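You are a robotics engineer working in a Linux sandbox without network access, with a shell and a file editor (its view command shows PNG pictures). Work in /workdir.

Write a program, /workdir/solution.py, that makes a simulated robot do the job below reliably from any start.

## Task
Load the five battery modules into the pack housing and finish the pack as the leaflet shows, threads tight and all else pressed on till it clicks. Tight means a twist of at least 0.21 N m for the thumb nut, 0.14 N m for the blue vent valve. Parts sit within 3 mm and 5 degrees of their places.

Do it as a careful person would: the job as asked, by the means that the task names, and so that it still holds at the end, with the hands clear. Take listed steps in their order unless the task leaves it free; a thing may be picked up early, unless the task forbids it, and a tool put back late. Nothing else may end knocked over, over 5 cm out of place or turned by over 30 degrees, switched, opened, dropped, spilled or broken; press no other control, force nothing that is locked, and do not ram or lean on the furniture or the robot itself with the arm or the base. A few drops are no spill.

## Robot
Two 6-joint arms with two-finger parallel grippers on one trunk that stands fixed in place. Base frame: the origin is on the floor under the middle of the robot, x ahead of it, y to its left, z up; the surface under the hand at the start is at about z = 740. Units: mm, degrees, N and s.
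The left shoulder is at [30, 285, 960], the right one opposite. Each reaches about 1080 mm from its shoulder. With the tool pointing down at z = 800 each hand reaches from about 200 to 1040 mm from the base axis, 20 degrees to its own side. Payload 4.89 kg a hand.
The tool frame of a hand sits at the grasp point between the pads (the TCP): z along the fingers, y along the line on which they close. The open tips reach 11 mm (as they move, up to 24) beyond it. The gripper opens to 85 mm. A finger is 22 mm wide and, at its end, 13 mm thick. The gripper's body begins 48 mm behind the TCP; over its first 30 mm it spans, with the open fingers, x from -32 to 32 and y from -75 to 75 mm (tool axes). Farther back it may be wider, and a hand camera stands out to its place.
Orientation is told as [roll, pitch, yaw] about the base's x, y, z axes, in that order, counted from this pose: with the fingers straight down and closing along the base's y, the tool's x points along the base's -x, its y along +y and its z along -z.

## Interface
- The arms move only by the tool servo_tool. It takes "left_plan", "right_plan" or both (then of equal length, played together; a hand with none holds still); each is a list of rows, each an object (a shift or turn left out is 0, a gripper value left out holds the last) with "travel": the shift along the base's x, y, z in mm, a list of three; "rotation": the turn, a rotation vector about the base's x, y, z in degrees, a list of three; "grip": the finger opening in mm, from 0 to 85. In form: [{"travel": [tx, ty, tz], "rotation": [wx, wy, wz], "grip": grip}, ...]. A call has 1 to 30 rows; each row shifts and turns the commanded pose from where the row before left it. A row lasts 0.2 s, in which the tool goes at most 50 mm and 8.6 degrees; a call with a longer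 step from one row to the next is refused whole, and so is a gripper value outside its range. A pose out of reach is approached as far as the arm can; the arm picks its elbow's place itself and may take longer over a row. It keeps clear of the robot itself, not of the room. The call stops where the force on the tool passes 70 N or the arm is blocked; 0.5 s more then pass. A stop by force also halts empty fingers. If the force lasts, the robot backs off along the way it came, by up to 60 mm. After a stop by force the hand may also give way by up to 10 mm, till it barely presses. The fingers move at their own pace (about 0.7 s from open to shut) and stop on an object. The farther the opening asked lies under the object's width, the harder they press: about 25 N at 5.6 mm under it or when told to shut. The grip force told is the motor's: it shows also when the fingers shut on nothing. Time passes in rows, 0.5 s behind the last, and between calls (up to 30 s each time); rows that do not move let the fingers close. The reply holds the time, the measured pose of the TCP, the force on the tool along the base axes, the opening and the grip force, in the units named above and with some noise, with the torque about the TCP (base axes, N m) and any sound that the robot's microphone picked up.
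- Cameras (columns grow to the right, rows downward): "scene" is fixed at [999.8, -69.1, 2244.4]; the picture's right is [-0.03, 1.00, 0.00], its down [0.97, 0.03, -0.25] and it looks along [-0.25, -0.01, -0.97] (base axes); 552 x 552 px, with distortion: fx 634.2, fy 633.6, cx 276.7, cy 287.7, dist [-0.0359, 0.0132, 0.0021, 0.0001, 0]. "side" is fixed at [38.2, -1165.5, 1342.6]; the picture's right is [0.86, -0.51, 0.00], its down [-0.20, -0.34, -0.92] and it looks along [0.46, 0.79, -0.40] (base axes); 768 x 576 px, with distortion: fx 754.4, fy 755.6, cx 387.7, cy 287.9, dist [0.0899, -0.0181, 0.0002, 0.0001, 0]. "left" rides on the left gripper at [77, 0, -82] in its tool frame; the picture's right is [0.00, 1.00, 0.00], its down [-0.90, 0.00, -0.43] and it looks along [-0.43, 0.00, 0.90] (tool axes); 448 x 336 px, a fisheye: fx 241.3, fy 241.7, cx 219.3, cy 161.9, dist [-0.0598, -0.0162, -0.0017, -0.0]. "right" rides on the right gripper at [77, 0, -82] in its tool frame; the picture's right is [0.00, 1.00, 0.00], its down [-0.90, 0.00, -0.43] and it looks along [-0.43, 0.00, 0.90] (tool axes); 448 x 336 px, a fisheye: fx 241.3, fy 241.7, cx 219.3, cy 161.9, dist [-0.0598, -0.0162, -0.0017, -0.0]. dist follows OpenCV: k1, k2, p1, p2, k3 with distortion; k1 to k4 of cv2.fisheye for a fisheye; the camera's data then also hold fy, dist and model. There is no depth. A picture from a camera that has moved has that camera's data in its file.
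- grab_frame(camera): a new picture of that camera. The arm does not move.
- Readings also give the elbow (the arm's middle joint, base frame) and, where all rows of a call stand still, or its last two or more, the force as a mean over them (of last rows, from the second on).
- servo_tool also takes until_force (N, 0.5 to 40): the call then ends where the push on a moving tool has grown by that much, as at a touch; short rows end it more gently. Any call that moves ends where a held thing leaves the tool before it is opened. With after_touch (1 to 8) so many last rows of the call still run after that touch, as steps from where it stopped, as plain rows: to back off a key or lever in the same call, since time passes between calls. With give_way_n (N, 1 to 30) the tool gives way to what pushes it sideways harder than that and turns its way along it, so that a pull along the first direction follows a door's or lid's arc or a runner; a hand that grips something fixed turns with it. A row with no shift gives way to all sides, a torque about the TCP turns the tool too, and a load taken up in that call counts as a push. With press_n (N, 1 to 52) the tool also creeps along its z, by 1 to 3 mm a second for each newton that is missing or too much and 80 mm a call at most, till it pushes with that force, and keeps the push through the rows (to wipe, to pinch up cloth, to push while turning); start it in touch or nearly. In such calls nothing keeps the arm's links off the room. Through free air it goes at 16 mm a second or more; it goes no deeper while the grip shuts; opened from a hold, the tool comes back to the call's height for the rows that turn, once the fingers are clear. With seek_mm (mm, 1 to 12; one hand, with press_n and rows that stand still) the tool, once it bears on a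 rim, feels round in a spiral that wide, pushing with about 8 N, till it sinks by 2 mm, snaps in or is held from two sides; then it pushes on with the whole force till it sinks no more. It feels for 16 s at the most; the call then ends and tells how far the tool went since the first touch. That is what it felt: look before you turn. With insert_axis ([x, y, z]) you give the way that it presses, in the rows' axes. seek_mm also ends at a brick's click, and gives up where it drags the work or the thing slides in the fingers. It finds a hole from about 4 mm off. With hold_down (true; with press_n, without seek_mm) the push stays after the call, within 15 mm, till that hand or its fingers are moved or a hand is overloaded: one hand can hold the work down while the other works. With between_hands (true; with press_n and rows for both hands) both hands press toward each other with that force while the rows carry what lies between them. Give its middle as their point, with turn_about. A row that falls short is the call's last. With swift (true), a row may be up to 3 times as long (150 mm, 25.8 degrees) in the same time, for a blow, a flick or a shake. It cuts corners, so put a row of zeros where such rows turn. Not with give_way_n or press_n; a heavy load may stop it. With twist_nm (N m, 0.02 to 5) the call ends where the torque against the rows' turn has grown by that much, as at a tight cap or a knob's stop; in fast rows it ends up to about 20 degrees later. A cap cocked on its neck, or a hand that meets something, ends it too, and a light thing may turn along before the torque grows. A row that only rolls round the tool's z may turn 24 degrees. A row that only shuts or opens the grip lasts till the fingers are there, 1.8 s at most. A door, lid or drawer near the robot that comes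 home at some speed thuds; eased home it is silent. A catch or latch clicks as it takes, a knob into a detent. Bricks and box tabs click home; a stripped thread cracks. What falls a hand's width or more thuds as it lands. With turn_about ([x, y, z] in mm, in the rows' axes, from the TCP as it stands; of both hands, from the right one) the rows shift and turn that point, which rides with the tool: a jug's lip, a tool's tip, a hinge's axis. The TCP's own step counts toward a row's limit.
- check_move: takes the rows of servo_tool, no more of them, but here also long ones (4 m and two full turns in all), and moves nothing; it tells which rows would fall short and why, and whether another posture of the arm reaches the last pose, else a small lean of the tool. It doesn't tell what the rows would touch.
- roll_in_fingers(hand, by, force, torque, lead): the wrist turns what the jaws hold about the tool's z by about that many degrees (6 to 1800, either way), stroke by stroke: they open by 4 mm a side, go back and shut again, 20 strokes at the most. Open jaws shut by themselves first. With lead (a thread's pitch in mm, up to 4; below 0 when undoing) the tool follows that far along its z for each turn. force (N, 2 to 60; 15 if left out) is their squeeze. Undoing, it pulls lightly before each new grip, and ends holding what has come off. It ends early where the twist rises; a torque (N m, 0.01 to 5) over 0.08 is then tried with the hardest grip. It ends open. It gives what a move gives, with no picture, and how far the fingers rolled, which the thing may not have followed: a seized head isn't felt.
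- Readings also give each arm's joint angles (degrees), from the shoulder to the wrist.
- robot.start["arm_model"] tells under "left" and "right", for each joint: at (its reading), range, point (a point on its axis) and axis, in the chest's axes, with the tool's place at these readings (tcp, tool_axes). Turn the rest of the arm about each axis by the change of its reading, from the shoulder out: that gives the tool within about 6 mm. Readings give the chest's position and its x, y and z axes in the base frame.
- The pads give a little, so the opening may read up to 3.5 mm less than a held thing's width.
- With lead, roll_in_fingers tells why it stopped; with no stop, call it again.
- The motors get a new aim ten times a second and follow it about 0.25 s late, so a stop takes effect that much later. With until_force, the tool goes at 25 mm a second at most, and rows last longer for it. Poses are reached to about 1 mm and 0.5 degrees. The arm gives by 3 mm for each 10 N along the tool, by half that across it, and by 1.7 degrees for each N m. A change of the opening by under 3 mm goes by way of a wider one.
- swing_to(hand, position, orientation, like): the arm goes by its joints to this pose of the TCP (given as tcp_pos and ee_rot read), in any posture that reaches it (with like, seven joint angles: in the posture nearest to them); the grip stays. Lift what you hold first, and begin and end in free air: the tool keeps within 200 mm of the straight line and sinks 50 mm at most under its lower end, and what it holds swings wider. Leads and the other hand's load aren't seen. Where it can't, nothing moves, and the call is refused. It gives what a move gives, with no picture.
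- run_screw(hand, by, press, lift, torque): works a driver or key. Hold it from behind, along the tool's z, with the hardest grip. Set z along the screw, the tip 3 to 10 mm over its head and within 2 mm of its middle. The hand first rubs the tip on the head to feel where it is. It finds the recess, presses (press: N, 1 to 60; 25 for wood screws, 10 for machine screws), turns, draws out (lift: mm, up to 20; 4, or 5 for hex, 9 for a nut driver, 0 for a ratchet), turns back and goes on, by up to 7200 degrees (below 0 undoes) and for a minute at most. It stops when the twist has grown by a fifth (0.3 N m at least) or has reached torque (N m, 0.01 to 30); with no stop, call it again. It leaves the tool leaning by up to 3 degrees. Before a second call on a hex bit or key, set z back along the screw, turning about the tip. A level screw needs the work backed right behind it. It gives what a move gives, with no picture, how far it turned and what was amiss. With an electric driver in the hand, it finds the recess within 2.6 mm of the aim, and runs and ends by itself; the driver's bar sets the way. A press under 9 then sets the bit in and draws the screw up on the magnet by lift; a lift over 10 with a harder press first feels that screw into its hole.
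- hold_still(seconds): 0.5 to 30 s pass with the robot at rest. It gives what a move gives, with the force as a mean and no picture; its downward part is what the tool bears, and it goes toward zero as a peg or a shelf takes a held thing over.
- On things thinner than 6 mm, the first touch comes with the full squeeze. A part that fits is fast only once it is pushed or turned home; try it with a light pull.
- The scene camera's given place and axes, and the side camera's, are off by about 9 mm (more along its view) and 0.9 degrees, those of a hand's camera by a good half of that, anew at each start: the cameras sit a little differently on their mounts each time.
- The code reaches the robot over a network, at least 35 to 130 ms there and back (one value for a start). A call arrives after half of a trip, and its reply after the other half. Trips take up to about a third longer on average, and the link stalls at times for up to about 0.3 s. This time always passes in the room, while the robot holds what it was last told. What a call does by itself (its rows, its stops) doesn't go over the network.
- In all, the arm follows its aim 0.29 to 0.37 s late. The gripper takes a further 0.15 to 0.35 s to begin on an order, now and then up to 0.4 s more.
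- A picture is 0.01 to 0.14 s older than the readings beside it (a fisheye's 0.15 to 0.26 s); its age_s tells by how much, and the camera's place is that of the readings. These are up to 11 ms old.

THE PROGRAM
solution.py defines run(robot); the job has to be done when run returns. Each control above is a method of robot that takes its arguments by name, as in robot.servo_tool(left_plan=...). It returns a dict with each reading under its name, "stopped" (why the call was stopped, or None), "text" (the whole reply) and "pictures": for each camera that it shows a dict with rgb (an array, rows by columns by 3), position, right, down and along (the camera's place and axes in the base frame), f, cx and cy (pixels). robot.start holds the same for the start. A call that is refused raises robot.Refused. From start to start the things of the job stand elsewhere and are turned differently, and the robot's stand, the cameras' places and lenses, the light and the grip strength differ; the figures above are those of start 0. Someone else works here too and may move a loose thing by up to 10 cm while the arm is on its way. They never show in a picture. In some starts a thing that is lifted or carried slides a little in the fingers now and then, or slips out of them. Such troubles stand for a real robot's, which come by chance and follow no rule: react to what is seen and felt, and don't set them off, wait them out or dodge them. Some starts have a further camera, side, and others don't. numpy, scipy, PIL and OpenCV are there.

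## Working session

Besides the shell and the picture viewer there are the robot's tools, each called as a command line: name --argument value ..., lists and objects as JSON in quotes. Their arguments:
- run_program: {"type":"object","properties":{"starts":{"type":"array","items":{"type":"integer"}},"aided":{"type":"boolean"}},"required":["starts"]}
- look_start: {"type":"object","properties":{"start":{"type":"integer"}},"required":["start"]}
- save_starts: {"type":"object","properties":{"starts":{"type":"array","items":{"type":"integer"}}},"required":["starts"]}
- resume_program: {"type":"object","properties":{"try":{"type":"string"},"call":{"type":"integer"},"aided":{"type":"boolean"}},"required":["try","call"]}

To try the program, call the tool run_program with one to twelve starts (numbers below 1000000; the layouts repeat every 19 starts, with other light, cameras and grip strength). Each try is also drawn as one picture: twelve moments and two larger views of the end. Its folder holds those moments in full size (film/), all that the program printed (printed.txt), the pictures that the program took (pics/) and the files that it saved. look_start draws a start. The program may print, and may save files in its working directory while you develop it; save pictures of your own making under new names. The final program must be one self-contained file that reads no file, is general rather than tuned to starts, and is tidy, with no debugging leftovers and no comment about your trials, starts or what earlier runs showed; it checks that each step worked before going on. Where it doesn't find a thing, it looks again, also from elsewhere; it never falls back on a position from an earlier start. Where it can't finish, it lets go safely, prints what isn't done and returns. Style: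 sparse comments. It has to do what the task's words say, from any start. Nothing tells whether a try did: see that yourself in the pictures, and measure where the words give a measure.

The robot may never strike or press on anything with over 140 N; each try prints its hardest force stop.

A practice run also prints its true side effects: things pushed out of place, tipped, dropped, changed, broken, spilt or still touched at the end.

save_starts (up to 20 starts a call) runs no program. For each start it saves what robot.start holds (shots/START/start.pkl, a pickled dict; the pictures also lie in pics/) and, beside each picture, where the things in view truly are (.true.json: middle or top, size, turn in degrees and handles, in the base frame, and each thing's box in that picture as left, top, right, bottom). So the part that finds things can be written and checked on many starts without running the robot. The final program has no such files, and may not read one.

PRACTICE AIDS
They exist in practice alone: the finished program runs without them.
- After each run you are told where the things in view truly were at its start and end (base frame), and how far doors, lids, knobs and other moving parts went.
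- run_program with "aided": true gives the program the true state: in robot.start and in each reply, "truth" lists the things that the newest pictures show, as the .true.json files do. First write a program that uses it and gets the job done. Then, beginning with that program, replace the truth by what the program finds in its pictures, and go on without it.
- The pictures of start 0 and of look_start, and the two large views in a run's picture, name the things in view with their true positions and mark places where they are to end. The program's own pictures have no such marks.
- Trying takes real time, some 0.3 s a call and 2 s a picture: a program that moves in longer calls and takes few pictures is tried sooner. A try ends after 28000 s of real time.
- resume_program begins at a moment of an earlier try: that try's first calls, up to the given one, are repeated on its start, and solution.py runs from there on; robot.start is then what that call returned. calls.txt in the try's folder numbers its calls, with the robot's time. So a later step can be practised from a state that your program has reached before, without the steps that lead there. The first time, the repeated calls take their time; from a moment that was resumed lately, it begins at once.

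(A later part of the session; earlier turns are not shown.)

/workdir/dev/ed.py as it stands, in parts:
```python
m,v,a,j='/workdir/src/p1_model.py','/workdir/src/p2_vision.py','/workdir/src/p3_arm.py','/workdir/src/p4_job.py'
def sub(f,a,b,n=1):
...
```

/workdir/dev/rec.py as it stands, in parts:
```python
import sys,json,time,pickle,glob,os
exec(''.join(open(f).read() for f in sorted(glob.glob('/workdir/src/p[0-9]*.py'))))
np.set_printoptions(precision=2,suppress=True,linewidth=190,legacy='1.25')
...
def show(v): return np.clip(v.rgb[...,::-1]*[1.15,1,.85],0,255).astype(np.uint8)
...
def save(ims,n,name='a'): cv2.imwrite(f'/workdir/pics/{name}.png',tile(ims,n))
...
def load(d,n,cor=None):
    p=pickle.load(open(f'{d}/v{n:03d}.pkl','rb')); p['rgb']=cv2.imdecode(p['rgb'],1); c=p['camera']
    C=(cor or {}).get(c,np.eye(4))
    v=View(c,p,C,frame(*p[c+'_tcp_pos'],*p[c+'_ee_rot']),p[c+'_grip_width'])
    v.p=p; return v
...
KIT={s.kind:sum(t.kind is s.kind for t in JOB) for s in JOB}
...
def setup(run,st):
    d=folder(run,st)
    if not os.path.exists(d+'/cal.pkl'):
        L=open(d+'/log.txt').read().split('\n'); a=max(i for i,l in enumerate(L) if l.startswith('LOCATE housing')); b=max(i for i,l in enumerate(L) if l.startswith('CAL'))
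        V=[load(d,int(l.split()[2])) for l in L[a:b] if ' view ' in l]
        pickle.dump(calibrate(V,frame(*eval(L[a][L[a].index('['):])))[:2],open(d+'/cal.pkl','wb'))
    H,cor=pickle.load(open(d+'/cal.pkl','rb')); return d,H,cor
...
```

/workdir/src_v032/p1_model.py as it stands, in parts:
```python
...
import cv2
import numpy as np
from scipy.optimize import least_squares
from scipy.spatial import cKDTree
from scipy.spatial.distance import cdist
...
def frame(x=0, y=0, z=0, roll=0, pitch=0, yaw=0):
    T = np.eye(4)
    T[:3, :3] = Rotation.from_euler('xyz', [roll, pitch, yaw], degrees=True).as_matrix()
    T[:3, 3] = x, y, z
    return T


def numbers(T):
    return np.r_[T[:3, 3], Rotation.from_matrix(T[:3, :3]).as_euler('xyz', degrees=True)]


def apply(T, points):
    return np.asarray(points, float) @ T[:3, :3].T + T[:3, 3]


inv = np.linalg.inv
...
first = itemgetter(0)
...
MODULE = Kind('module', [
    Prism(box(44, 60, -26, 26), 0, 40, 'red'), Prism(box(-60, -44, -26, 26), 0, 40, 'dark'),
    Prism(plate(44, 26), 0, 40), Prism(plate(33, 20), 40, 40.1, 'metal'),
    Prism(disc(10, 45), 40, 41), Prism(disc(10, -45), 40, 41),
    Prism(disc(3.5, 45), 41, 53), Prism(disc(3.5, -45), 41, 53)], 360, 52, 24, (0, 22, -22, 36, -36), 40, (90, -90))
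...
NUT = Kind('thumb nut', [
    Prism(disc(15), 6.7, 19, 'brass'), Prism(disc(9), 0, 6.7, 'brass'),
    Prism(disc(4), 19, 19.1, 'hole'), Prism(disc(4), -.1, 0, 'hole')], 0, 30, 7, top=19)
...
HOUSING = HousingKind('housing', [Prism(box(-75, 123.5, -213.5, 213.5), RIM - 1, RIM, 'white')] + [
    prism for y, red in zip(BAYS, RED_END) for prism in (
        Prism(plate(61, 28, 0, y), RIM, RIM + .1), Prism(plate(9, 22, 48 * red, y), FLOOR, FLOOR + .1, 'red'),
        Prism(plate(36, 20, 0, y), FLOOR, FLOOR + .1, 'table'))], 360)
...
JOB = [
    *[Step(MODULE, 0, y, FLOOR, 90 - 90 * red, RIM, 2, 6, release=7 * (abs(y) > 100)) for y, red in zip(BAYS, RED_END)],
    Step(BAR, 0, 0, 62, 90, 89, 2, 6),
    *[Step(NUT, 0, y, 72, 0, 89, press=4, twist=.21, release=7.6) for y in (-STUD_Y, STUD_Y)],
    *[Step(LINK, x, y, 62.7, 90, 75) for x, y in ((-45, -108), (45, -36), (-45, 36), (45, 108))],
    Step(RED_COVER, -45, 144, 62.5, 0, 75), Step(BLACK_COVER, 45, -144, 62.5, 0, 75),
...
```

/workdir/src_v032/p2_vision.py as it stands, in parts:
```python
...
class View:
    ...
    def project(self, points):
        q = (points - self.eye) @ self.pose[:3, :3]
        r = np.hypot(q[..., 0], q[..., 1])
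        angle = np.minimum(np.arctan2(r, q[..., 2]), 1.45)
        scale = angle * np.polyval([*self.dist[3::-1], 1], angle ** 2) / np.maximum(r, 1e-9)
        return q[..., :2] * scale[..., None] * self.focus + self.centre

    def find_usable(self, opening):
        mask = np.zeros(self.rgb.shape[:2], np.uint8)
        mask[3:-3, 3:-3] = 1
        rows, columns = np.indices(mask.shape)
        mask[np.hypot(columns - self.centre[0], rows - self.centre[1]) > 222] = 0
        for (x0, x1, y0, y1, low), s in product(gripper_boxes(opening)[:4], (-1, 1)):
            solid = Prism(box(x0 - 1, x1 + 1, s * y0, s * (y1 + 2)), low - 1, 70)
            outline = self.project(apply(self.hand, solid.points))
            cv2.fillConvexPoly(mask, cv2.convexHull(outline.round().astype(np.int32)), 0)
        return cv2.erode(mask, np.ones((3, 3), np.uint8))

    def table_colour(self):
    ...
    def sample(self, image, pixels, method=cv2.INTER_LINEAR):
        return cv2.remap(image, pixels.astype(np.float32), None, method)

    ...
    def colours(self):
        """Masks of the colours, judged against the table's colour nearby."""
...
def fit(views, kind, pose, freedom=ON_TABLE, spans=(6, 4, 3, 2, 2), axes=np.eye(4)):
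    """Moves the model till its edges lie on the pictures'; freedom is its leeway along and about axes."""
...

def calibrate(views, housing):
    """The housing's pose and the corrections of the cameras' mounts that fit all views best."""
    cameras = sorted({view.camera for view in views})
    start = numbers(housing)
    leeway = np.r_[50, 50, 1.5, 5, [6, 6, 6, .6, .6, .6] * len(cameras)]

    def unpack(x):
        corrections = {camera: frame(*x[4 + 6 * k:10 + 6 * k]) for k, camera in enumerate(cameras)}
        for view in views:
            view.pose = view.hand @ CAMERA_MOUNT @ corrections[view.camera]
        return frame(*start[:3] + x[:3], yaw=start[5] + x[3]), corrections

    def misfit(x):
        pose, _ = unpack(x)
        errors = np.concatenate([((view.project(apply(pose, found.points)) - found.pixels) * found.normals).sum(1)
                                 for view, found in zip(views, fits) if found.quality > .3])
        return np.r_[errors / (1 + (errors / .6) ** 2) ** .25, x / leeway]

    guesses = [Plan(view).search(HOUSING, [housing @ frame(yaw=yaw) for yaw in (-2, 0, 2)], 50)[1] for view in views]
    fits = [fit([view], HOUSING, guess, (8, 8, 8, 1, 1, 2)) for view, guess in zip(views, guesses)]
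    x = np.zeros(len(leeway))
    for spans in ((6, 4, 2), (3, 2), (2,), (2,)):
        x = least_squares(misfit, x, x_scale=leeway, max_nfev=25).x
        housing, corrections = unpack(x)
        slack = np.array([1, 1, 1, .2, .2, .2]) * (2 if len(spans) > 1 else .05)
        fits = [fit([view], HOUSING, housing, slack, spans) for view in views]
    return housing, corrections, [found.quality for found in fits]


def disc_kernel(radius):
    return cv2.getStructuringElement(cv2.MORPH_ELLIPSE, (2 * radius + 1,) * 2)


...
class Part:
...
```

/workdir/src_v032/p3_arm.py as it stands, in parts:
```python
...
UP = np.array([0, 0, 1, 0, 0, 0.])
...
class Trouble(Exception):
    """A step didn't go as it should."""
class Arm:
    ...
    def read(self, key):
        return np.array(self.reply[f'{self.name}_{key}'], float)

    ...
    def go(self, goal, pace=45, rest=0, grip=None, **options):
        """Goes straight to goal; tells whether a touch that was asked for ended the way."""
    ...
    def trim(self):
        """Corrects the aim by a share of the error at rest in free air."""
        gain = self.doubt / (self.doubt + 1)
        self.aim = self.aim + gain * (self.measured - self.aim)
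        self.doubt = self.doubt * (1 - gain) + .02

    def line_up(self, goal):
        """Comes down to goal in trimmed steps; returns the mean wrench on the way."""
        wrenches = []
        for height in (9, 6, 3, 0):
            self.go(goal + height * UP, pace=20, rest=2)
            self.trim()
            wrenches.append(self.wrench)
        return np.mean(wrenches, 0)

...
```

```bash
cd /workdir; cat runs/032_start81/printed.txt | head -30; sed -n '/^LOAD module/,$p' runs/032_start81/log.txt | grep -n "" | sed -n 1,140p | cut -c1-220 | tail -110
```

```text
Trying again: the module slipped out.
Trying again: stopped in row 2 (left hand): the force on the tool passed its limit at 74 N (the readings are from after the stop); the commanded pose is now the measured one.
Trying again: stopped in row 3 (left hand): the force on the tool passed its limit at 72 N (the readings are from after the stop); the commanded pose is now the measured one.
Trying again: stopped in row 4 (left hand): the force on the tool passed its limit at 71 N (the readings are from after the stop); the commanded pose is now the measured one.
Trying again: stopped in row 3 (left hand): the force on the tool passed its limit at 73 N (the readings are from after the stop); the commanded pose is now the measured one.
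Trying again: stopped in row 4 (left hand): the force on the tool passed its limit at 71 N (the readings are from after the stop); the commanded pose is now the measured one.
Trying again: stopped in row 3 (left hand): the force on the tool passed its limit at 74 N (the readings are from after the stop); the commanded pose is now the measured one.
Trying again: stopped in row 4 (left hand): the force on the tool passed its limit at 72 N (the readings are from after the stop); the commanded pose is now the measured one.
Trying again: stopped in row 4 (left hand): the force on the tool passed its limit at 73 N (the readings are from after the stop); the commanded pose is now the measured one.
Giving up: the module failed too often.
Not done: fit 5 x module, fit 1 x clamp bar, fit 2 x thumb nut, fit 4 x link, fit 1 x red pole cover, fit 1 x black pole cover, fit 2 x coolant cap, fit 1 x vent valve, fit 1 x controller, fit 1 x service plug, tighten each thumb nut, tighten each vent valve.
real 1434 cpu 213
31:   #114 view 33 right
32:   #115 203.2 r 6 501.1 -268.5 1080.9 R 0.1 -0.1 -0.1 F 0.5 -0.4 0.6 M 0.0 0.0 -0.01 g 84.8 0.0 
33:   #116 204.3 r 2 501.4 -268.5 1081.4 R 0.1 0.1 -0.1 F -0.4 -0.7 -0.6 M -0.01 0.04 -0.02 g 84.8 0.0 
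34:   #117 view 34 right
35:   #118 209.2 r 8 287.8 -537.2 1060.0 R 0.3 -0.2 -0.1 F 0.1 -0.2 0.2 M -0.07 0.01 -0.03 g 84.8 0.0 
36:   #119 213.3 l 17 719.7 393.0 863.9 R -0.5 -0.1 -140.6 F 0.5 -1.0 0.2 M 0.02 0.01 0.01 g 85.4 0.0 
37:   #120 214.5 l 2 719.6 393.2 864.1 R -0.3 0.0 -140.4 F -0.5 0.4 0.1 M -0.03 0.03 0.02 g 85.4 0.0 
38:   #121 view 35 left
39:   #122 216.9 l 8 721.1 394.3 865.1 R -0.3 0.0 -80.6 F -0.2 -0.6 -0.6 M 0.0 -0.01 0.01 g 85.4 0.2 
40:   #123 218.0 l 2 721.1 394.3 865.0 R -0.3 0.0 -80.7 F -0.8 0.7 -1.0 M 0.0 0.01 -0.03 g 85.4 0.1 
41:   #124 view 36 left
42:   #125 220.6 l 8 720.4 394.6 864.8 R 0.0 0.0 -20.4 F 0.5 -0.2 0.1 M -0.04 0.0 -0.03 g 85.4 0.0 
43:   #126 221.7 l 2 720.4 394.6 864.8 R 0.0 0.0 -20.6 F 0.4 -0.3 -0.1 M 0.0 0.0 -0.01 g 85.4 0.1 
44:   #127 view 37 left
45:   #128 224.2 l 8 718.7 395.0 863.8 R 0.1 0.0 39.8 F -0.3 0.2 -0.3 M 0.0 0.04 0.0 g 85.4 0.1 
46:   #129 225.3 l 2 718.7 395.0 864.0 R 0.1 0.0 39.7 F -0.2 -1.2 0.2 M 0.0 0.02 0.01 g 85.4 0.1 
47:   #130 view 38 left
48:   #131 227.8 l 8 719.9 395.0 864.4 R 0.1 0.0 99.4 F -0.5 -0.3 0.9 M 0.0 -0.01 0.02 g 85.4 0.0 
49:   #132 228.9 l 2 719.9 395.0 864.5 R 0.1 0.0 99.3 F 0.5 -0.5 0.1 M 0.0 -0.03 -0.02 g 85.4 0.1 
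50:   #133 view 39 left
51:   #134 231.4 l 8 719.0 395.1 863.6 R 0.2 0.0 159.5 F 0.4 -0.9 -0.2 M 0.0 0.02 0.02 g 85.4 0.0 
52:   #135 232.5 l 2 719.0 395.2 863.5 R 0.2 0.0 159.4 F -0.2 -0.2 0.5 M 0.04 -0.01 0.0 g 85.4 0.0 
53:   #136 view 40 left
54:INSPECT module 0.67 [719.44, 394.69] 6 (0, np.float64(0.84), [717.8, 394.3, 740.1, 0.0, 0.0, 108.0])
55:   #137 261.1 l 7 717.7 394.9 863.5 R 0.2 0.0 107.9 F -0.8 -0.4 -0.2 M -0.02 0.0 0.01 g 85.4 0.1 
56:   #138 262.6 l 1 717.7 394.8 863.5 R 0.2 0.0 108.0 F -0.3 -1.6 0.5 M -0.03 0.0 -0.02 g 61.2 0.1 
57:   #139 266.8 l 17 717.8 393.7 783.7 R 0.2 0.0 108.0 F 0.6 1.2 -0.3 M -0.02 -0.03 -0.04 g 61.2 0.0 
58:   #140 268.1 l 1 717.9 393.7 783.8 R 0.2 0.0 108.0 F -0.3 -0.4 0.2 M 0.05 -0.03 -0.02 g 51.8 35.6 
59:   #141 269.1 l 2 717.8 393.7 783.8 R 0.2 0.0 108.0 F 0.1 -0.7 2.0 M 0.41 0.15 -0.02 g 51.8 36.5 
60:   #142 270.2 l 2 717.9 393.7 783.8 R 0.1 0.1 108.0 F -0.3 1.6 0.4 M -0.13 -0.12 0.03 g 51.8 35.8 
61:   #143 view 41 left
62:GRIP module 0 True [0.56, 0.0, -43.68, 0.0, 0.0, 0.0] seen [0.38, 0.37, -1.6, -0.11, 0.5, -0.04] 0.95 1.46
63:   #144 272.0 l 4 716.1 394.8 885.5 R 0.1 0.0 108.0 F 0.5 0.1 -4.6 M -0.01 0.02 -0.02 g 51.8 36.0 
64:   #145 278.7 l 30 606.1 -6.4 885.0 R -0.1 0.0 -138.7 F 0.2 -0.3 -5.1 M 0.01 -0.02 0.0 g 51.8 35.3 
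65:   #146 280.4 l 5 585.7 -73.3 883.3 R 0.0 0.2 -179.8 F -0.6 -0.2 -4.5 M -0.02 -0.03 -0.01 g 51.8 35.5 
66:   #147 281.3 l 1 585.8 -73.1 883.3 R 0.0 0.1 -179.7 F 0.0 -0.1 -4.8 M 0.03 0.01 0.0 g 51.8 36.2 
67:   #148 282.4 l 2 585.8 -73.1 882.5 R 0.0 0.1 179.8 F -0.3 0.1 -4.8 M -0.05 -0.02 0.01 g 51.8 35.9 
68:   #149 view 42 left
69:LOAD module [0.24, 0.0, -0.08, -0.06, -0.14, 0.07] 0.73 0.95 0.2
70:   #150 284.3 l 5 588.4 -75.6 850.9 R 0.6 0.7 179.7 F -3.1 -0.6 30.8 M -0.05 0.1 0.0 g 51.8 35.8 
71:   #151 285.6 l 3 588.2 -76.1 842.8 R 0.2 0.7 180.0 F 0.3 0.6 43.0 M -0.01 -0.1 -0.15 g 53.2 35.6 
72:   #152 286.9 l 3 588.0 -76.1 842.5 R 0.6 0.9 -180.0 F -1.6 -1.1 56.8 M -0.09 0.01 -0.08 g 53.2 35.5 
73:   #153 288.2 l 3 587.9 -76.3 842.4 R 0.4 1.0 -180.0 F -3.4 1.7 69.1 M -0.06 -0.16 -0.04 g 53.2 35.6 
74:   #154 289.3 l 13 589.5 -76.7 842.9 R 0.2 0.9 180.0 F -0.4 0.3 1.8 M 0.16 0.04 -0.01 g 53.2 35.8 stopped in row 2 (left hand): the force on the tool passed its limit at 74 N (the readings are from after the 
75:TROUBLE stopped in row 2 (left hand): the force on the tool passed its limit at 74 N (the readings are from after the stop); the commanded pose is now the measured one
76:   #155 290.4 l 2 589.5 -76.6 842.9 R 0.3 1.0 180.0 F 0.0 0.3 0.9 M 0.1 0.03 0.02 g 53.2 35.3 
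77:   #156 292.2 l 2 589.8 -74.8 882.3 R 0.4 1.0 -180.0 F 0.5 0.0 -4.7 M 0.04 -0.01 0.01 g 53.2 36.0 
78:   #157 295.2 l 11 749.9 379.5 882.2 R 0.4 -0.1 -149.9 F 0.7 0.6 -5.9 M 0.01 0.0 -0.01 g 53.2 35.6 
79:   #158 299.7 l 19 748.3 380.1 795.7 R 0.4 -0.1 -150.0 F 0.0 0.4 -4.3 M 0.0 0.02 -0.01 g 51.9 35.7 
80:   #159 302.2 l 9 749.6 380.6 774.0 R 0.4 -0.1 -150.0 F 0.1 -0.4 -4.5 M 0.01 0.0 -0.03 g 51.9 35.8 
81:   #160 303.1 l 1 750.2 380.6 772.3 R 0.4 -0.1 -150.0 F 0.2 -0.9 -4.3 M 0.02 0.03 0.0 g 51.9 36.0 
82:   #161 304.4 l 1 750.3 380.7 772.3 R 0.4 -0.1 -150.0 F 0.4 0.2 0.1 M 0.01 -0.01 -0.03 g 65.0 0.1 
83:   #162 305.8 l 2 748.4 381.9 860.3 R 0.4 0.0 -150.0 F 0.2 0.1 -0.9 M -0.02 -0.06 0.03 g 65.0 0.2 
84:   #163 307.2 l 1 749.0 381.8 861.1 R 0.4 -0.1 -142.1 F 0.0 0.2 0.5 M -0.02 -0.02 -0.03 g 85.2 0.0 
85:   #164 308.3 l 2 749.0 381.8 861.1 R 0.4 -0.1 -142.1 F 0.2 0.0 -0.9 M 0.0 0.04 0.01 g 85.2 0.0 
86:   #165 view 43 left
87:   #166 309.5 l 1 749.4 380.9 863.1 R 0.4 -0.1 -142.1 F 0.3 0.3 0.0 M -0.01 -0.01 -0.01 g 85.2 0.1 
88:   #167 311.8 l 8 750.8 378.7 865.3 R 0.1 0.0 -82.1 F 0.9 0.5 -1.3 M 0.05 -0.01 -0.02 g 85.2 0.0 
89:   #168 312.9 l 2 750.8 378.7 865.3 R 0.1 0.0 -82.3 F -0.2 0.0 0.1 M -0.01 0.01 -0.02 g 85.2 0.1 
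90:   #169 view 44 left
91:   #170 315.4 l 8 749.3 379.5 863.6 R -0.1 0.0 -22.0 F 0.5 -0.1 -0.2 M 0.0 -0.02 -0.01 g 85.2 0.1 
92:   #171 316.4 l 2 749.2 379.5 863.4 R -0.1 0.1 -22.1 F -0.3 0.1 -0.2 M -0.01 0.03 0.01 g 85.2 0.1 
93:   #172 view 45 left
94:   #173 319.0 l 8 750.2 380.1 864.2 R -0.1 0.1 38.1 F 0.2 -0.4 0.7 M -0.01 -0.02 0.02 g 85.2 0.1 
95:   #174 320.1 l 2 750.2 380.0 864.2 R -0.1 0.1 37.9 F 0.1 -0.2 0.1 M 0.0 0.02 -0.03 g 85.2 0.0 
96:   #175 view 46 left
97:   #176 322.6 l 8 750.8 379.1 863.2 R 0.0 0.0 98.1 F 0.0 -0.5 -0.5 M -0.01 -0.04 -0.02 g 85.2 0.0 
98:   #177 323.7 l 2 750.8 379.1 863.6 R 0.0 0.1 98.1 F -0.4 -0.6 0.6 M -0.04 0.0 0.01 g 85.2 0.0 
99:   #178 view 47 left
100:   #179 326.2 l 8 750.3 380.2 863.6 R 0.1 0.1 158.1 F -0.5 0.9 -0.6 M -0.01 0.03 0.01 g 85.2 0.0 
101:   #180 327.3 l 2 750.3 380.2 863.6 R 0.0 0.1 157.9 F -0.5 -0.9 -0.1 M -0.02 -0.03 0.0 g 85.2 0.1 
102:   #181 view 48 left
103:INSPECT module 0.6 [750.0, 380.0] 6 (0, np.float64(0.86), [749.1, 382.3, 740.1, 0.0, 0.0, -149.9])
104:   #182 350.4 l 16 749.6 383.4 863.5 R -0.1 0.1 30.0 F -0.6 0.5 0.1 M 0.03 0.0 -0.02 g 85.2 0.1 
105:   #183 351.9 l 1 749.2 383.0 863.7 R -0.1 0.1 30.1 F -0.4 0.8 0.7 M 0.02 -0.01 0.0 g 61.1 0.1 
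106:   #184 356.0 l 17 748.8 381.9 784.3 R -0.1 0.1 30.1 F -0.1 0.2 0.7 M -0.01 0.01 0.01 g 61.1 0.1 
107:   #185 357.5 l 1 748.9 381.9 784.3 R -0.1 0.0 30.0 F 0.4 0.1 0.0 M 0.34 -0.33 0.02 g 52.1 35.4 
108:   #186 358.6 l 2 748.9 381.9 784.3 R -0.1 -0.1 30.1 F 0.5 -0.7 0.2 M 0.16 -0.25 0.03 g 52.1 35.9 
109:   #187 359.7 l 2 748.8 381.9 784.3 R -0.1 -0.1 30.1 F 0.6 -0.5 -0.1 M 0.14 -0.24 0.06 g 52.1 35.8 
110:   #188 view 49 left
111:GRIP module 0 True [0.28, 0.0, -44.18, 0.0, -0.1, 180.0] seen [-0.53, -0.16, -1.34, 0.01, 0.62, 0.05] 0.81 1.35
112:   #189 361.5 l 4 749.0 382.8 883.9 R -0.1 0.1 30.1 F 0.1 -0.9 -5.6 M 0.0 0.04 0.01 g 52.1 36.2 
113:   #190 365.2 l 11 582.6 -72.3 883.2 R 0.1 0.0 -0.1 F -0.5 -0.4 -4.5 M 0.04 0.0 0.04 g 52.1 35.8 
114:   #191 366.9 l 1 582.6 -72.3 883.4 R 0.1 -0.1 -0.1 F 0.9 -0.6 -4.6 M 0.0 -0.01 0.0 g 52.1 35.8 
115:   #192 368.0 l 2 582.6 -72.3 883.4 R 0.1 -0.1 -0.1 F 0.3 -0.6 -5.1 M 0.01 -0.03 0.0 g 52.1 35.9 
116:   #193 view 50 left
117:LOAD module [1.24, -0.23, -1.33, 0.08, -1.77, -0.07] 0.44 0.81 1.55
118:   #194 370.0 l 5 585.1 -75.3 850.8 R -0.4 -0.7 -0.4 F -3.5 1.2 30.6 M -0.04 0.07 -0.12 g 52.1 36.0 
119:   #195 371.3 l 3 585.8 -75.8 842.3 R -0.4 -0.9 -0.2 F -5.7 3.4 43.4 M -0.01 -0.14 -0.14 g 53.3 35.7 
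120:   #196 372.6 l 3 585.7 -76.0 842.1 R -0.4 -1.0 -0.1 F -7.9 3.5 56.4 M -0.05 -0.27 -0.25 g 53.3 35.6 
121:   #197 373.7 l 3 587.0 -76.4 842.7 R -0.7 -1.2 -0.1 F -3.3 1.0 3.4 M -0.01 -0.02 -0.02 g 53.3 35.8 stopped in row 3 (left hand): the force on the tool passed its limit at 72 N (the readings are from after the 
122:TROUBLE stopped in row 3 (left hand): the force on the tool passed its limit at 72 N (the readings are from after the stop); the commanded pose is now the measured one
123:   #198 374.8 l 2 587.0 -76.4 842.7 R -0.7 -1.2 -0.1 F -0.1 -0.1 0.1 M 0.01 -0.08 -0.02 g 53.3 35.7 
124:   #199 376.7 l 2 587.3 -76.8 885.3 R -0.7 -1.0 -0.1 F 0.5 -0.5 -5.2 M 0.0 0.03 -0.04 g 53.3 35.6 
125:   #200 379.6 l 11 751.5 381.3 883.4 R -0.1 0.3 30.0 F 0.0 -0.3 -4.6 M 0.0 0.01 0.0 g 53.3 35.8 
126:   #201 384.1 l 19 750.9 381.0 795.8 R -0.1 0.3 30.0 F 0.4 -0.5 -4.2 M 0.04 -0.06 -0.01 g 53.3 36.0 
127:   #202 386.6 l 9 750.1 380.7 775.0 R -0.1 0.3 30.0 F -0.2 0.0 -5.2 M -0.01 0.02 -0.01 g 53.3 36.2 
128:   #203 387.6 l 1 750.2 380.7 773.2 R -0.1 0.3 30.0 F -0.1 0.1 -4.5 M -0.02 -0.02 -0.02 g 53.3 35.9 
129:   #204 388.9 l 1 750.6 379.6 773.5 R -0.1 0.3 30.0 F -0.1 -0.2 -0.2 M -0.01 0.03 -0.03 g 65.9 0.0 
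130:   #205 390.3 l 2 749.0 377.6 862.2 R -0.1 0.3 30.0 F 0.8 -0.3 -0.8 M 0.0 0.06 -0.01 g 65.9 0.1 
131:   #206 394.2 l 16 750.6 380.4 862.9 R 0.1 0.4 158.0 F 1.0 -0.4 -0.5 M 0.0 -0.03 -0.02 g 85.3 0.1 
132:   #207 395.4 l 2 750.6 380.4 862.9 R 0.1 0.4 157.8 F -0.7 -0.5 0.4 M 0.05 -0.03 -0.03 g 85.3 0.0 
133:   #208 view 51 left
134:   #209 397.9 l 8 750.2 380.8 862.9 R -0.1 0.0 98.0 F 0.4 0.4 -0.2 M 0.0 0.0 0.0 g 85.3 0.0 
135:   #210 399.0 l 2 750.1 380.9 862.7 R -0.1 0.0 98.1 F -0.3 0.4 -1.0 M 0.02 0.02 -0.03 g 85.3 0.2 
136:   #211 view 52 left
137:   #212 401.4 l 8 749.7 379.6 863.3 R -0.2 0.0 37.7 F 0.1 -0.3 0.2 M -0.02 -0.03 -0.01 g 85.3 0.0 
138:   #213 402.5 l 2 749.7 379.6 863.2 R -0.2 0.0 37.8 F -0.3 0.3 0.7 M -0.01 0.0 0.03 g 85.3 0.0 
139:   #214 view 53 left
140:   #215 405.1 l 8 749.1 379.2 863.7 R -0.2 -0.1 -22.2 F -1.3 0.0 0.3 M 0.01 0.02 -0.06 g 85.3 0.0 
```

```bash
cd /workdir; grep -h "^real" runs/032_*/printed.txt; nproc; grep -n -E "view|DROP|TROUBLE" runs/032_start81/log.txt | sed -n 26,40p | cut -c1-150; echo; grep -n -E "view|DROP|TROUBLE" runs/031_start69/log.txt | sed -n 44,75p | cut -c1-150; cat dev/lint.py; cat dev/ends.py; cat dev/drops.py
```

```text
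real 2264 cpu 118
real 2727 cpu 272
real 2167 cpu 107
real 2019 cpu 109
real 2103 cpu 96
real 1434 cpu 213
real 2908 cpu 282
real 2122 cpu 164
real 6285 cpu 1082
real 2547 cpu 156
real 2080 cpu 140
real 2504 cpu 189
2
93:   #88 view 25 left
97:   #91 view 26 left
101:   #94 view 27 left
103:TROUBLE the module slipped out
105:DROP module [586.68, -75.23, 911.12, 0.3, 0.0, 179.9]
108:   #98 view 28 left
111:   #101 view 29 left
114:   #104 view 30 left
117:   #107 view 31 left
121:   #111 view 32 right
124:   #114 view 33 right
127:   #117 view 34 right
131:   #121 view 35 left
134:   #124 view 36 left
137:   #127 view 37 left

369:   #329 view 43 left
380:   #340 view 44 left
391:   #350 view 45 left
398:   #357 view 46 left
404:   #362 view 47 left
448:TROUBLE stopped in row 5 (left hand): the held thing left the tool; the commanded pose is now the measured one
452:   #406 view 48 left
455:   #409 view 49 left
459:   #412 view 50 left
462:   #415 view 51 left
465:   #418 view 52 left
469:   #422 view 53 right
472:   #425 view 54 right
476:   #428 view 55 right
479:   #431 view 56 right
482:   #434 view 57 right
486:   #438 view 58 left
489:   #441 view 59 left
492:   #444 view 60 left
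495:   #447 view 61 left
498:   #450 view 62 left
501:   #453 view 63 left
504:   #456 view 64 left
507:   #459 view 65 left
510:   #462 view 66 left
514:   #466 view 67 right
517:   #469 view 68 right
520:   #472 view 69 right
523:   #475 view 70 right
526:   #478 view 71 right
529:   #481 view 72 right
530:TROUBLE no thumb nut was found
import ast,sys,builtins,re
s=open(sys.argv[1]).read(); t=ast.parse(s)
loads={n.id for n in ast.walk(t) if isinstance(n,ast.Name) and isinstance(n.ctx,ast.Load)}
attrs={n.attr for n in ast.walk(t) if isinstance(n,ast.Attribute) and isinstance(n.ctx,ast.Load)}
stores={n.id for n in ast.walk(t) if isinstance(n,ast.Name) and not isinstance(n.ctx,ast.Load)}
defs={n.name for n in ast.walk(t) if isinstance(n,(ast.FunctionDef,ast.ClassDef))}
args={n.arg for n in ast.walk(t) if isinstance(n,ast.arg)}
imps={(a.asname or a.name) for n in ast.walk(t) if isinstance(n,(ast.Import,ast.ImportFrom)) for a in n.names}
exc={n.name for n in ast.walk(t) if isinstance(n,ast.ExceptHandler)}
astores={n.attr for n in ast.walk(t) if isinstance(n,ast.Attribute) and isinstance(n.ctx,ast.Store)}
print('undefined',loads-stores-defs-args-imps-exc-set(dir(builtins)))
print('unused',(stores|defs|imps|args)-loads-attrs, 'unused attrs',astores-attrs)
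print('unknown self attrs',{n.attr for n in ast.walk(t) if isinstance(n,ast.Attribute) and isinstance(n.value,ast.Name) and n.value.id in('self','arm','assembler')}-astores-defs-stores)
for f in ast.walk(t):
    if isinstance(f,ast.FunctionDef):
        l={n.id for n in ast.walk(f) if isinstance(n,ast.Name) and isinstance(n.ctx,ast.Load)}
        u=({n.id for n in ast.walk(f) if isinstance(n,ast.Name) and isinstance(n.ctx,ast.Store)}|{a.arg for a in f.args.args})-l-{'_','self'}
        if u: print(' ',f.name,u)
print('long',[i+1 for i,l in enumerate(s.split('\n')) if len(l)>120])
from rec import *
for d in sorted(sum([glob.glob(f'/workdir/runs/{int(r):03d}_*') for r in sys.argv[1:]],[])):
    p=pickle.load(open(sorted(glob.glob(d+'/v*.pkl'))[-1],'rb'))
    print(d[-11:],p['camera'],' '.join(f"{t['name'].split()[-1][:3]}{t['centre'][2]:.0f}" +(f"/{t['tilt']}" if t['tilt']>2 else '') for t in p['truth'] or []))
from rec import *
import re
ims=[]
for d in sorted(sum([glob.glob(f'/workdir/runs/{int(r):03d}_*') for r in sys.argv[1:]],[])):
    L=open(d+'/log.txt').read().split('\n')
    for i,l in enumerate(L):
        if l.startswith('DROP'):
            g=max(k for k in range(i) if L[k].startswith('GRIP')); t0=[float(x.split()[1]) for x in L[:g] if x.startswith('   #') and 'view' not in x][-1]
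            k=next(k for k in range(g,i) if L[k].startswith('   #') and 'view' not in L[k] and ('left the tool' in L[k] or k==i-1))
            n=int(next(x for x in L[i:] if ' view ' in x).split()[2]); v=load(d,n)
            print(d[-11:],l[:75],'dt',round(float(L[k].split()[1])-t0,1),'calls',k-g,'view',n,[x[x.index('heard'):][:12] for x in L[k:i+3] if 'heard' in x])
            ims.append(show(v))
save(ims,3)
```

```bash
cd /workdir; cat dev/ed.py; cat > /tmp/e1.py <<'EOF'
def sub(f,a,b):
    f='/workdir/src/'+f; s=open(f).read(); assert s.count(a)==1,(s.count(a),a); open(f,'w').write(s.replace(a,b))
sub('p1_model.py','''import numpy as np
from scipy.optimize''','''import numpy as np
from scipy import ndimage
from scipy.optimize''')
sub('p3_arm.py','''            self.go(goal + height * UP, pace=20, rest=2)
            self.trim()''','''            if self.go(goal + height * UP, pace=5, rest=2, until_force=10):
                raise Trouble('something is in the way')
            self.trim()''')
sub('p2_vision.py','''            outline = self.project(apply(self.hand, solid.points))
            cv2.fillConvexPoly(mask, cv2.convexHull(outline.round().astype(np.int32)), 0)
        return cv2.erode(mask, np.ones((3, 3), np.uint8))
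''','''            self.blot(mask, self.hand, solid)
        return cv2.erode(mask, np.ones((3, 3), np.uint8))

    def blot(self, mask, pose, prism):
        outline = self.project(apply(pose, prism.points))
        cv2.fillConvexPoly(mask, cv2.convexHull(outline.round().astype(np.int32)), 0)
''')
sub('p2_vision.py','''def calibrate(views, housing):''','''def find_lumps(views, kind, housing, known):
    """Middles of the lumps of a kind's colour on the pack that nothing known explains, the largest first."""
    colour = 'yellow' if kind is NUT else kind.prisms[0].colour
    grid = apply(housing, np.moveaxis(np.mgrid[-84:135:3, -231:231:3, 24:112:3], 0, -1))
    shown = hits = 0
    for view in views:
        open_ = view.usable.copy()
        for part in known:
            for prism in part.kind.prisms:
                if prism.colour in (colour, kind.prisms[0].colour):
                    view.blot(open_, part.pose, prism)
        open_ = cv2.erode(open_, disc_kernel(2))
        pixels = view.project(grid.reshape(len(grid), -1, 3))
        shown = shown + view.sample(open_, pixels, cv2.INTER_NEAREST)
        hits = hits + view.sample(open_ * view.colours()[colour], pixels, cv2.INTER_NEAREST)
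    labels, count = ndimage.label((hits > .7 * np.maximum(shown, 3)).reshape(grid.shape[:3]))
    lumps = sorted((grid[labels == label] for label in range(1, count + 1)), key=len, reverse=True)
    log('LUMPS', [(len(lump), apply(inv(housing), lump.mean(0)).round().tolist()) for lump in lumps[:4]])
    return [lump.mean(0) for lump in lumps if len(lump) > 40]


def identify_lump(views, kind, middle):
    """The part, lying any way, that has its main colour there; or None."""
    found = []
    for rest in (kind, *kind.tipped):
        base = frame(*-apply(rest.lie, kind.prisms[0].points).mean(0))
        for yaw in range(0, rest.period or 1, 15):
            result = fit(views, rest, frame(*middle, yaw=yaw) @ base, (5, 5, 8, 12, 12, 10), (12, 8, 6, 4, 3, 2, 2))
            found.append((result.quality, Part(rest, result.pose)))
    quality, part = max(found, key=first)
    log('LODGED', kind.name, middle, quality, part.kind.roll, numbers(part.pose))
    return part if quality > .5 else None


def calibrate(views, housing):''')
EOF
python /tmp/e1.py; cat > dev/t41.py <<'EOF'
from rec import *
def log(*a): print(*a)
import rec; rec.log=log
for run,st,ns,kind,nfix in ((32,81,range(29,35),MODULE,1),(31,69,range(49,58),NUT,7)):
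    d,H,cor=setup(run,st)
    V=[load(d,n,cor) for n in ns]
    known=[Part(HOUSING,H)]+[Part(s.kind,H@frame(s.x,s.y,s.z,yaw=s.yaw)) for s in JOB[:nfix]]
    for k in KIT:
        t=time.time(); print(k.name,end=' '); L=find_lumps(V,k,H,known)
    L=find_lumps(V,kind,H,known); print(time.time()-t,L)
    t=time.time(); print(identify_lump(V,kind,L[0]) is not None,time.time()-t)
EOF
cd dev; python t41.py
```

```text
m,v,a,j='/workdir/src/p1_model.py','/workdir/src/p2_vision.py','/workdir/src/p3_arm.py','/workdir/src/p4_job.py'
def sub(f,a,b,n=1):
    s=open(f).read(); assert s.count(a)==n,(f,a,s.count(a)); open(f,'w').write(s.replace(a,b))
def between(f,a,b,new):
    s=open(f).read(); i=s.index(a); k=s.index(b,i+1) if b else len(s); open(f,'w').write(s[:i]+new+s[k:])
module LUMPS [(83, [32.0, 226.0, 68.0]), (44, [39.0, 217.0, 104.0]), (1, [21.0, 219.0, 81.0]), (1, [27.0, 219.0, 78.0])]
clamp bar LUMPS [(2865, [51.0, -137.0, 56.0]), (1026, [47.0, 145.0, 37.0]), (1007, [47.0, -1.0, 43.0]), (213, [129.0, -116.0, 32.0])]
thumb nut LUMPS []
link LUMPS [(446, [102.0, 33.0, 45.0]), (31, [44.0, -145.0, 86.0]), (15, [83.0, 35.0, 71.0]), (2, [84.0, 40.0, 66.0])]
red pole cover LUMPS [(83, [32.0, 226.0, 68.0]), (44, [39.0, 217.0, 104.0]), (1, [21.0, 219.0, 81.0]), (1, [27.0, 219.0, 78.0])]
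black pole cover LUMPS [(1026, [47.0, 145.0, 37.0]), (1007, [47.0, -1.0, 43.0]), (214, [41.0, -82.0, 49.0]), (213, [129.0, -116.0, 32.0])]
coolant cap LUMPS []
vent valve LUMPS []
controller LUMPS []
service plug LUMPS [(446, [102.0, 33.0, 45.0]), (31, [44.0, -145.0, 86.0]), (15, [83.0, 35.0, 71.0]), (2, [84.0, 40.0, 66.0])]
LUMPS [(83, [32.0, 226.0, 68.0]), (44, [39.0, 217.0, 104.0]), (1, [21.0, 219.0, 81.0]), (1, [27.0, 219.0, 78.0])]
1.5638680458068848 [array([616.82, 296.05, 807.71]), array([623.54, 286.55, 844.1 ])]
LODGED module [616.82 296.05 807.71] 0.34186401833460656 90 [633.57 257.62 775.35   0.63  -7.52 103.03]
False 22.83947443962097
module LUMPS []
clamp bar LUMPS [(1728, [118.0, 84.0, 39.0]), (1513, [50.0, -138.0, 55.0]), (1115, [-46.0, 72.0, 54.0]), (1016, [52.0, 1.0, 51.0])]
thumb nut LUMPS [(640, [37.0, 112.0, 66.0]), (3, [-10.0, -225.0, 37.0]), (1, [-12.0, -222.0, 27.0])]
link LUMPS [(819, [100.0, 36.0, 46.0]), (109, [26.0, -230.0, 57.0]), (45, [-45.0, 73.0, 66.0]), (38, [46.0, 0.0, 68.0])]
red pole cover LUMPS []
black pole cover LUMPS [(31690, [-1.0, 17.0, 65.0]), (1738, [118.0, 85.0, 39.0]), (226, [-26.0, -204.0, 78.0]), (120, [130.0, 0.0, 102.0])]
coolant cap LUMPS [(943, [0.0, -197.0, 84.0]), (640, [37.0, 112.0, 66.0]), (8, [-7.0, -222.0, 28.0]), (5, [5.0, -228.0, 49.0])]
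vent valve LUMPS []
controller LUMPS []
service plug LUMPS [(819, [100.0, 36.0, 46.0]), (109, [26.0, -230.0, 57.0]), (45, [-45.0, 73.0, 66.0]), (38, [46.0, 0.0, 68.0])]
LUMPS [(640, [37.0, 112.0, 66.0]), (3, [-10.0, -225.0, 37.0]), (1, [-12.0, -222.0, 27.0])]
2.1069729328155518 [array([671.63, 181.84, 805.12])]
LODGED thumb nut [671.63 181.84 805.12] 0.6089568541780448 180 [672.65 184.79 799.34  26.76  -3.84  -1.3 ]
True 13.896321296691895
```

```bash
cd /workdir/dev; cat > t42.py <<'EOF'
from rec import *
d,H,cor=setup(32,81); print(numbers(H))
known=[Part(HOUSING,H)]+[Part(s.kind,H@frame(s.x,s.y,s.z,yaw=s.yaw)) for s in JOB[:1]]
ims=[]
for n in (28,29,30,31,32,34):
    v=load(d,n,cor); o=v.usable.copy()
    for p in known:
        for pr in p.kind.prisms:
            if pr.colour=='red': v.blot(o,p.pose,pr)
    o=cv2.erode(o,disc_kernel(2)); im=show(v); im[o==0]//=2; im[(o>0)&v.colours()['red']]=(255,0,255); ims.append(im)
save(ims,3)
EOF
python t42.py
```

```text
[585.01  70.01 740.12   0.     0.    -0.  ]
```

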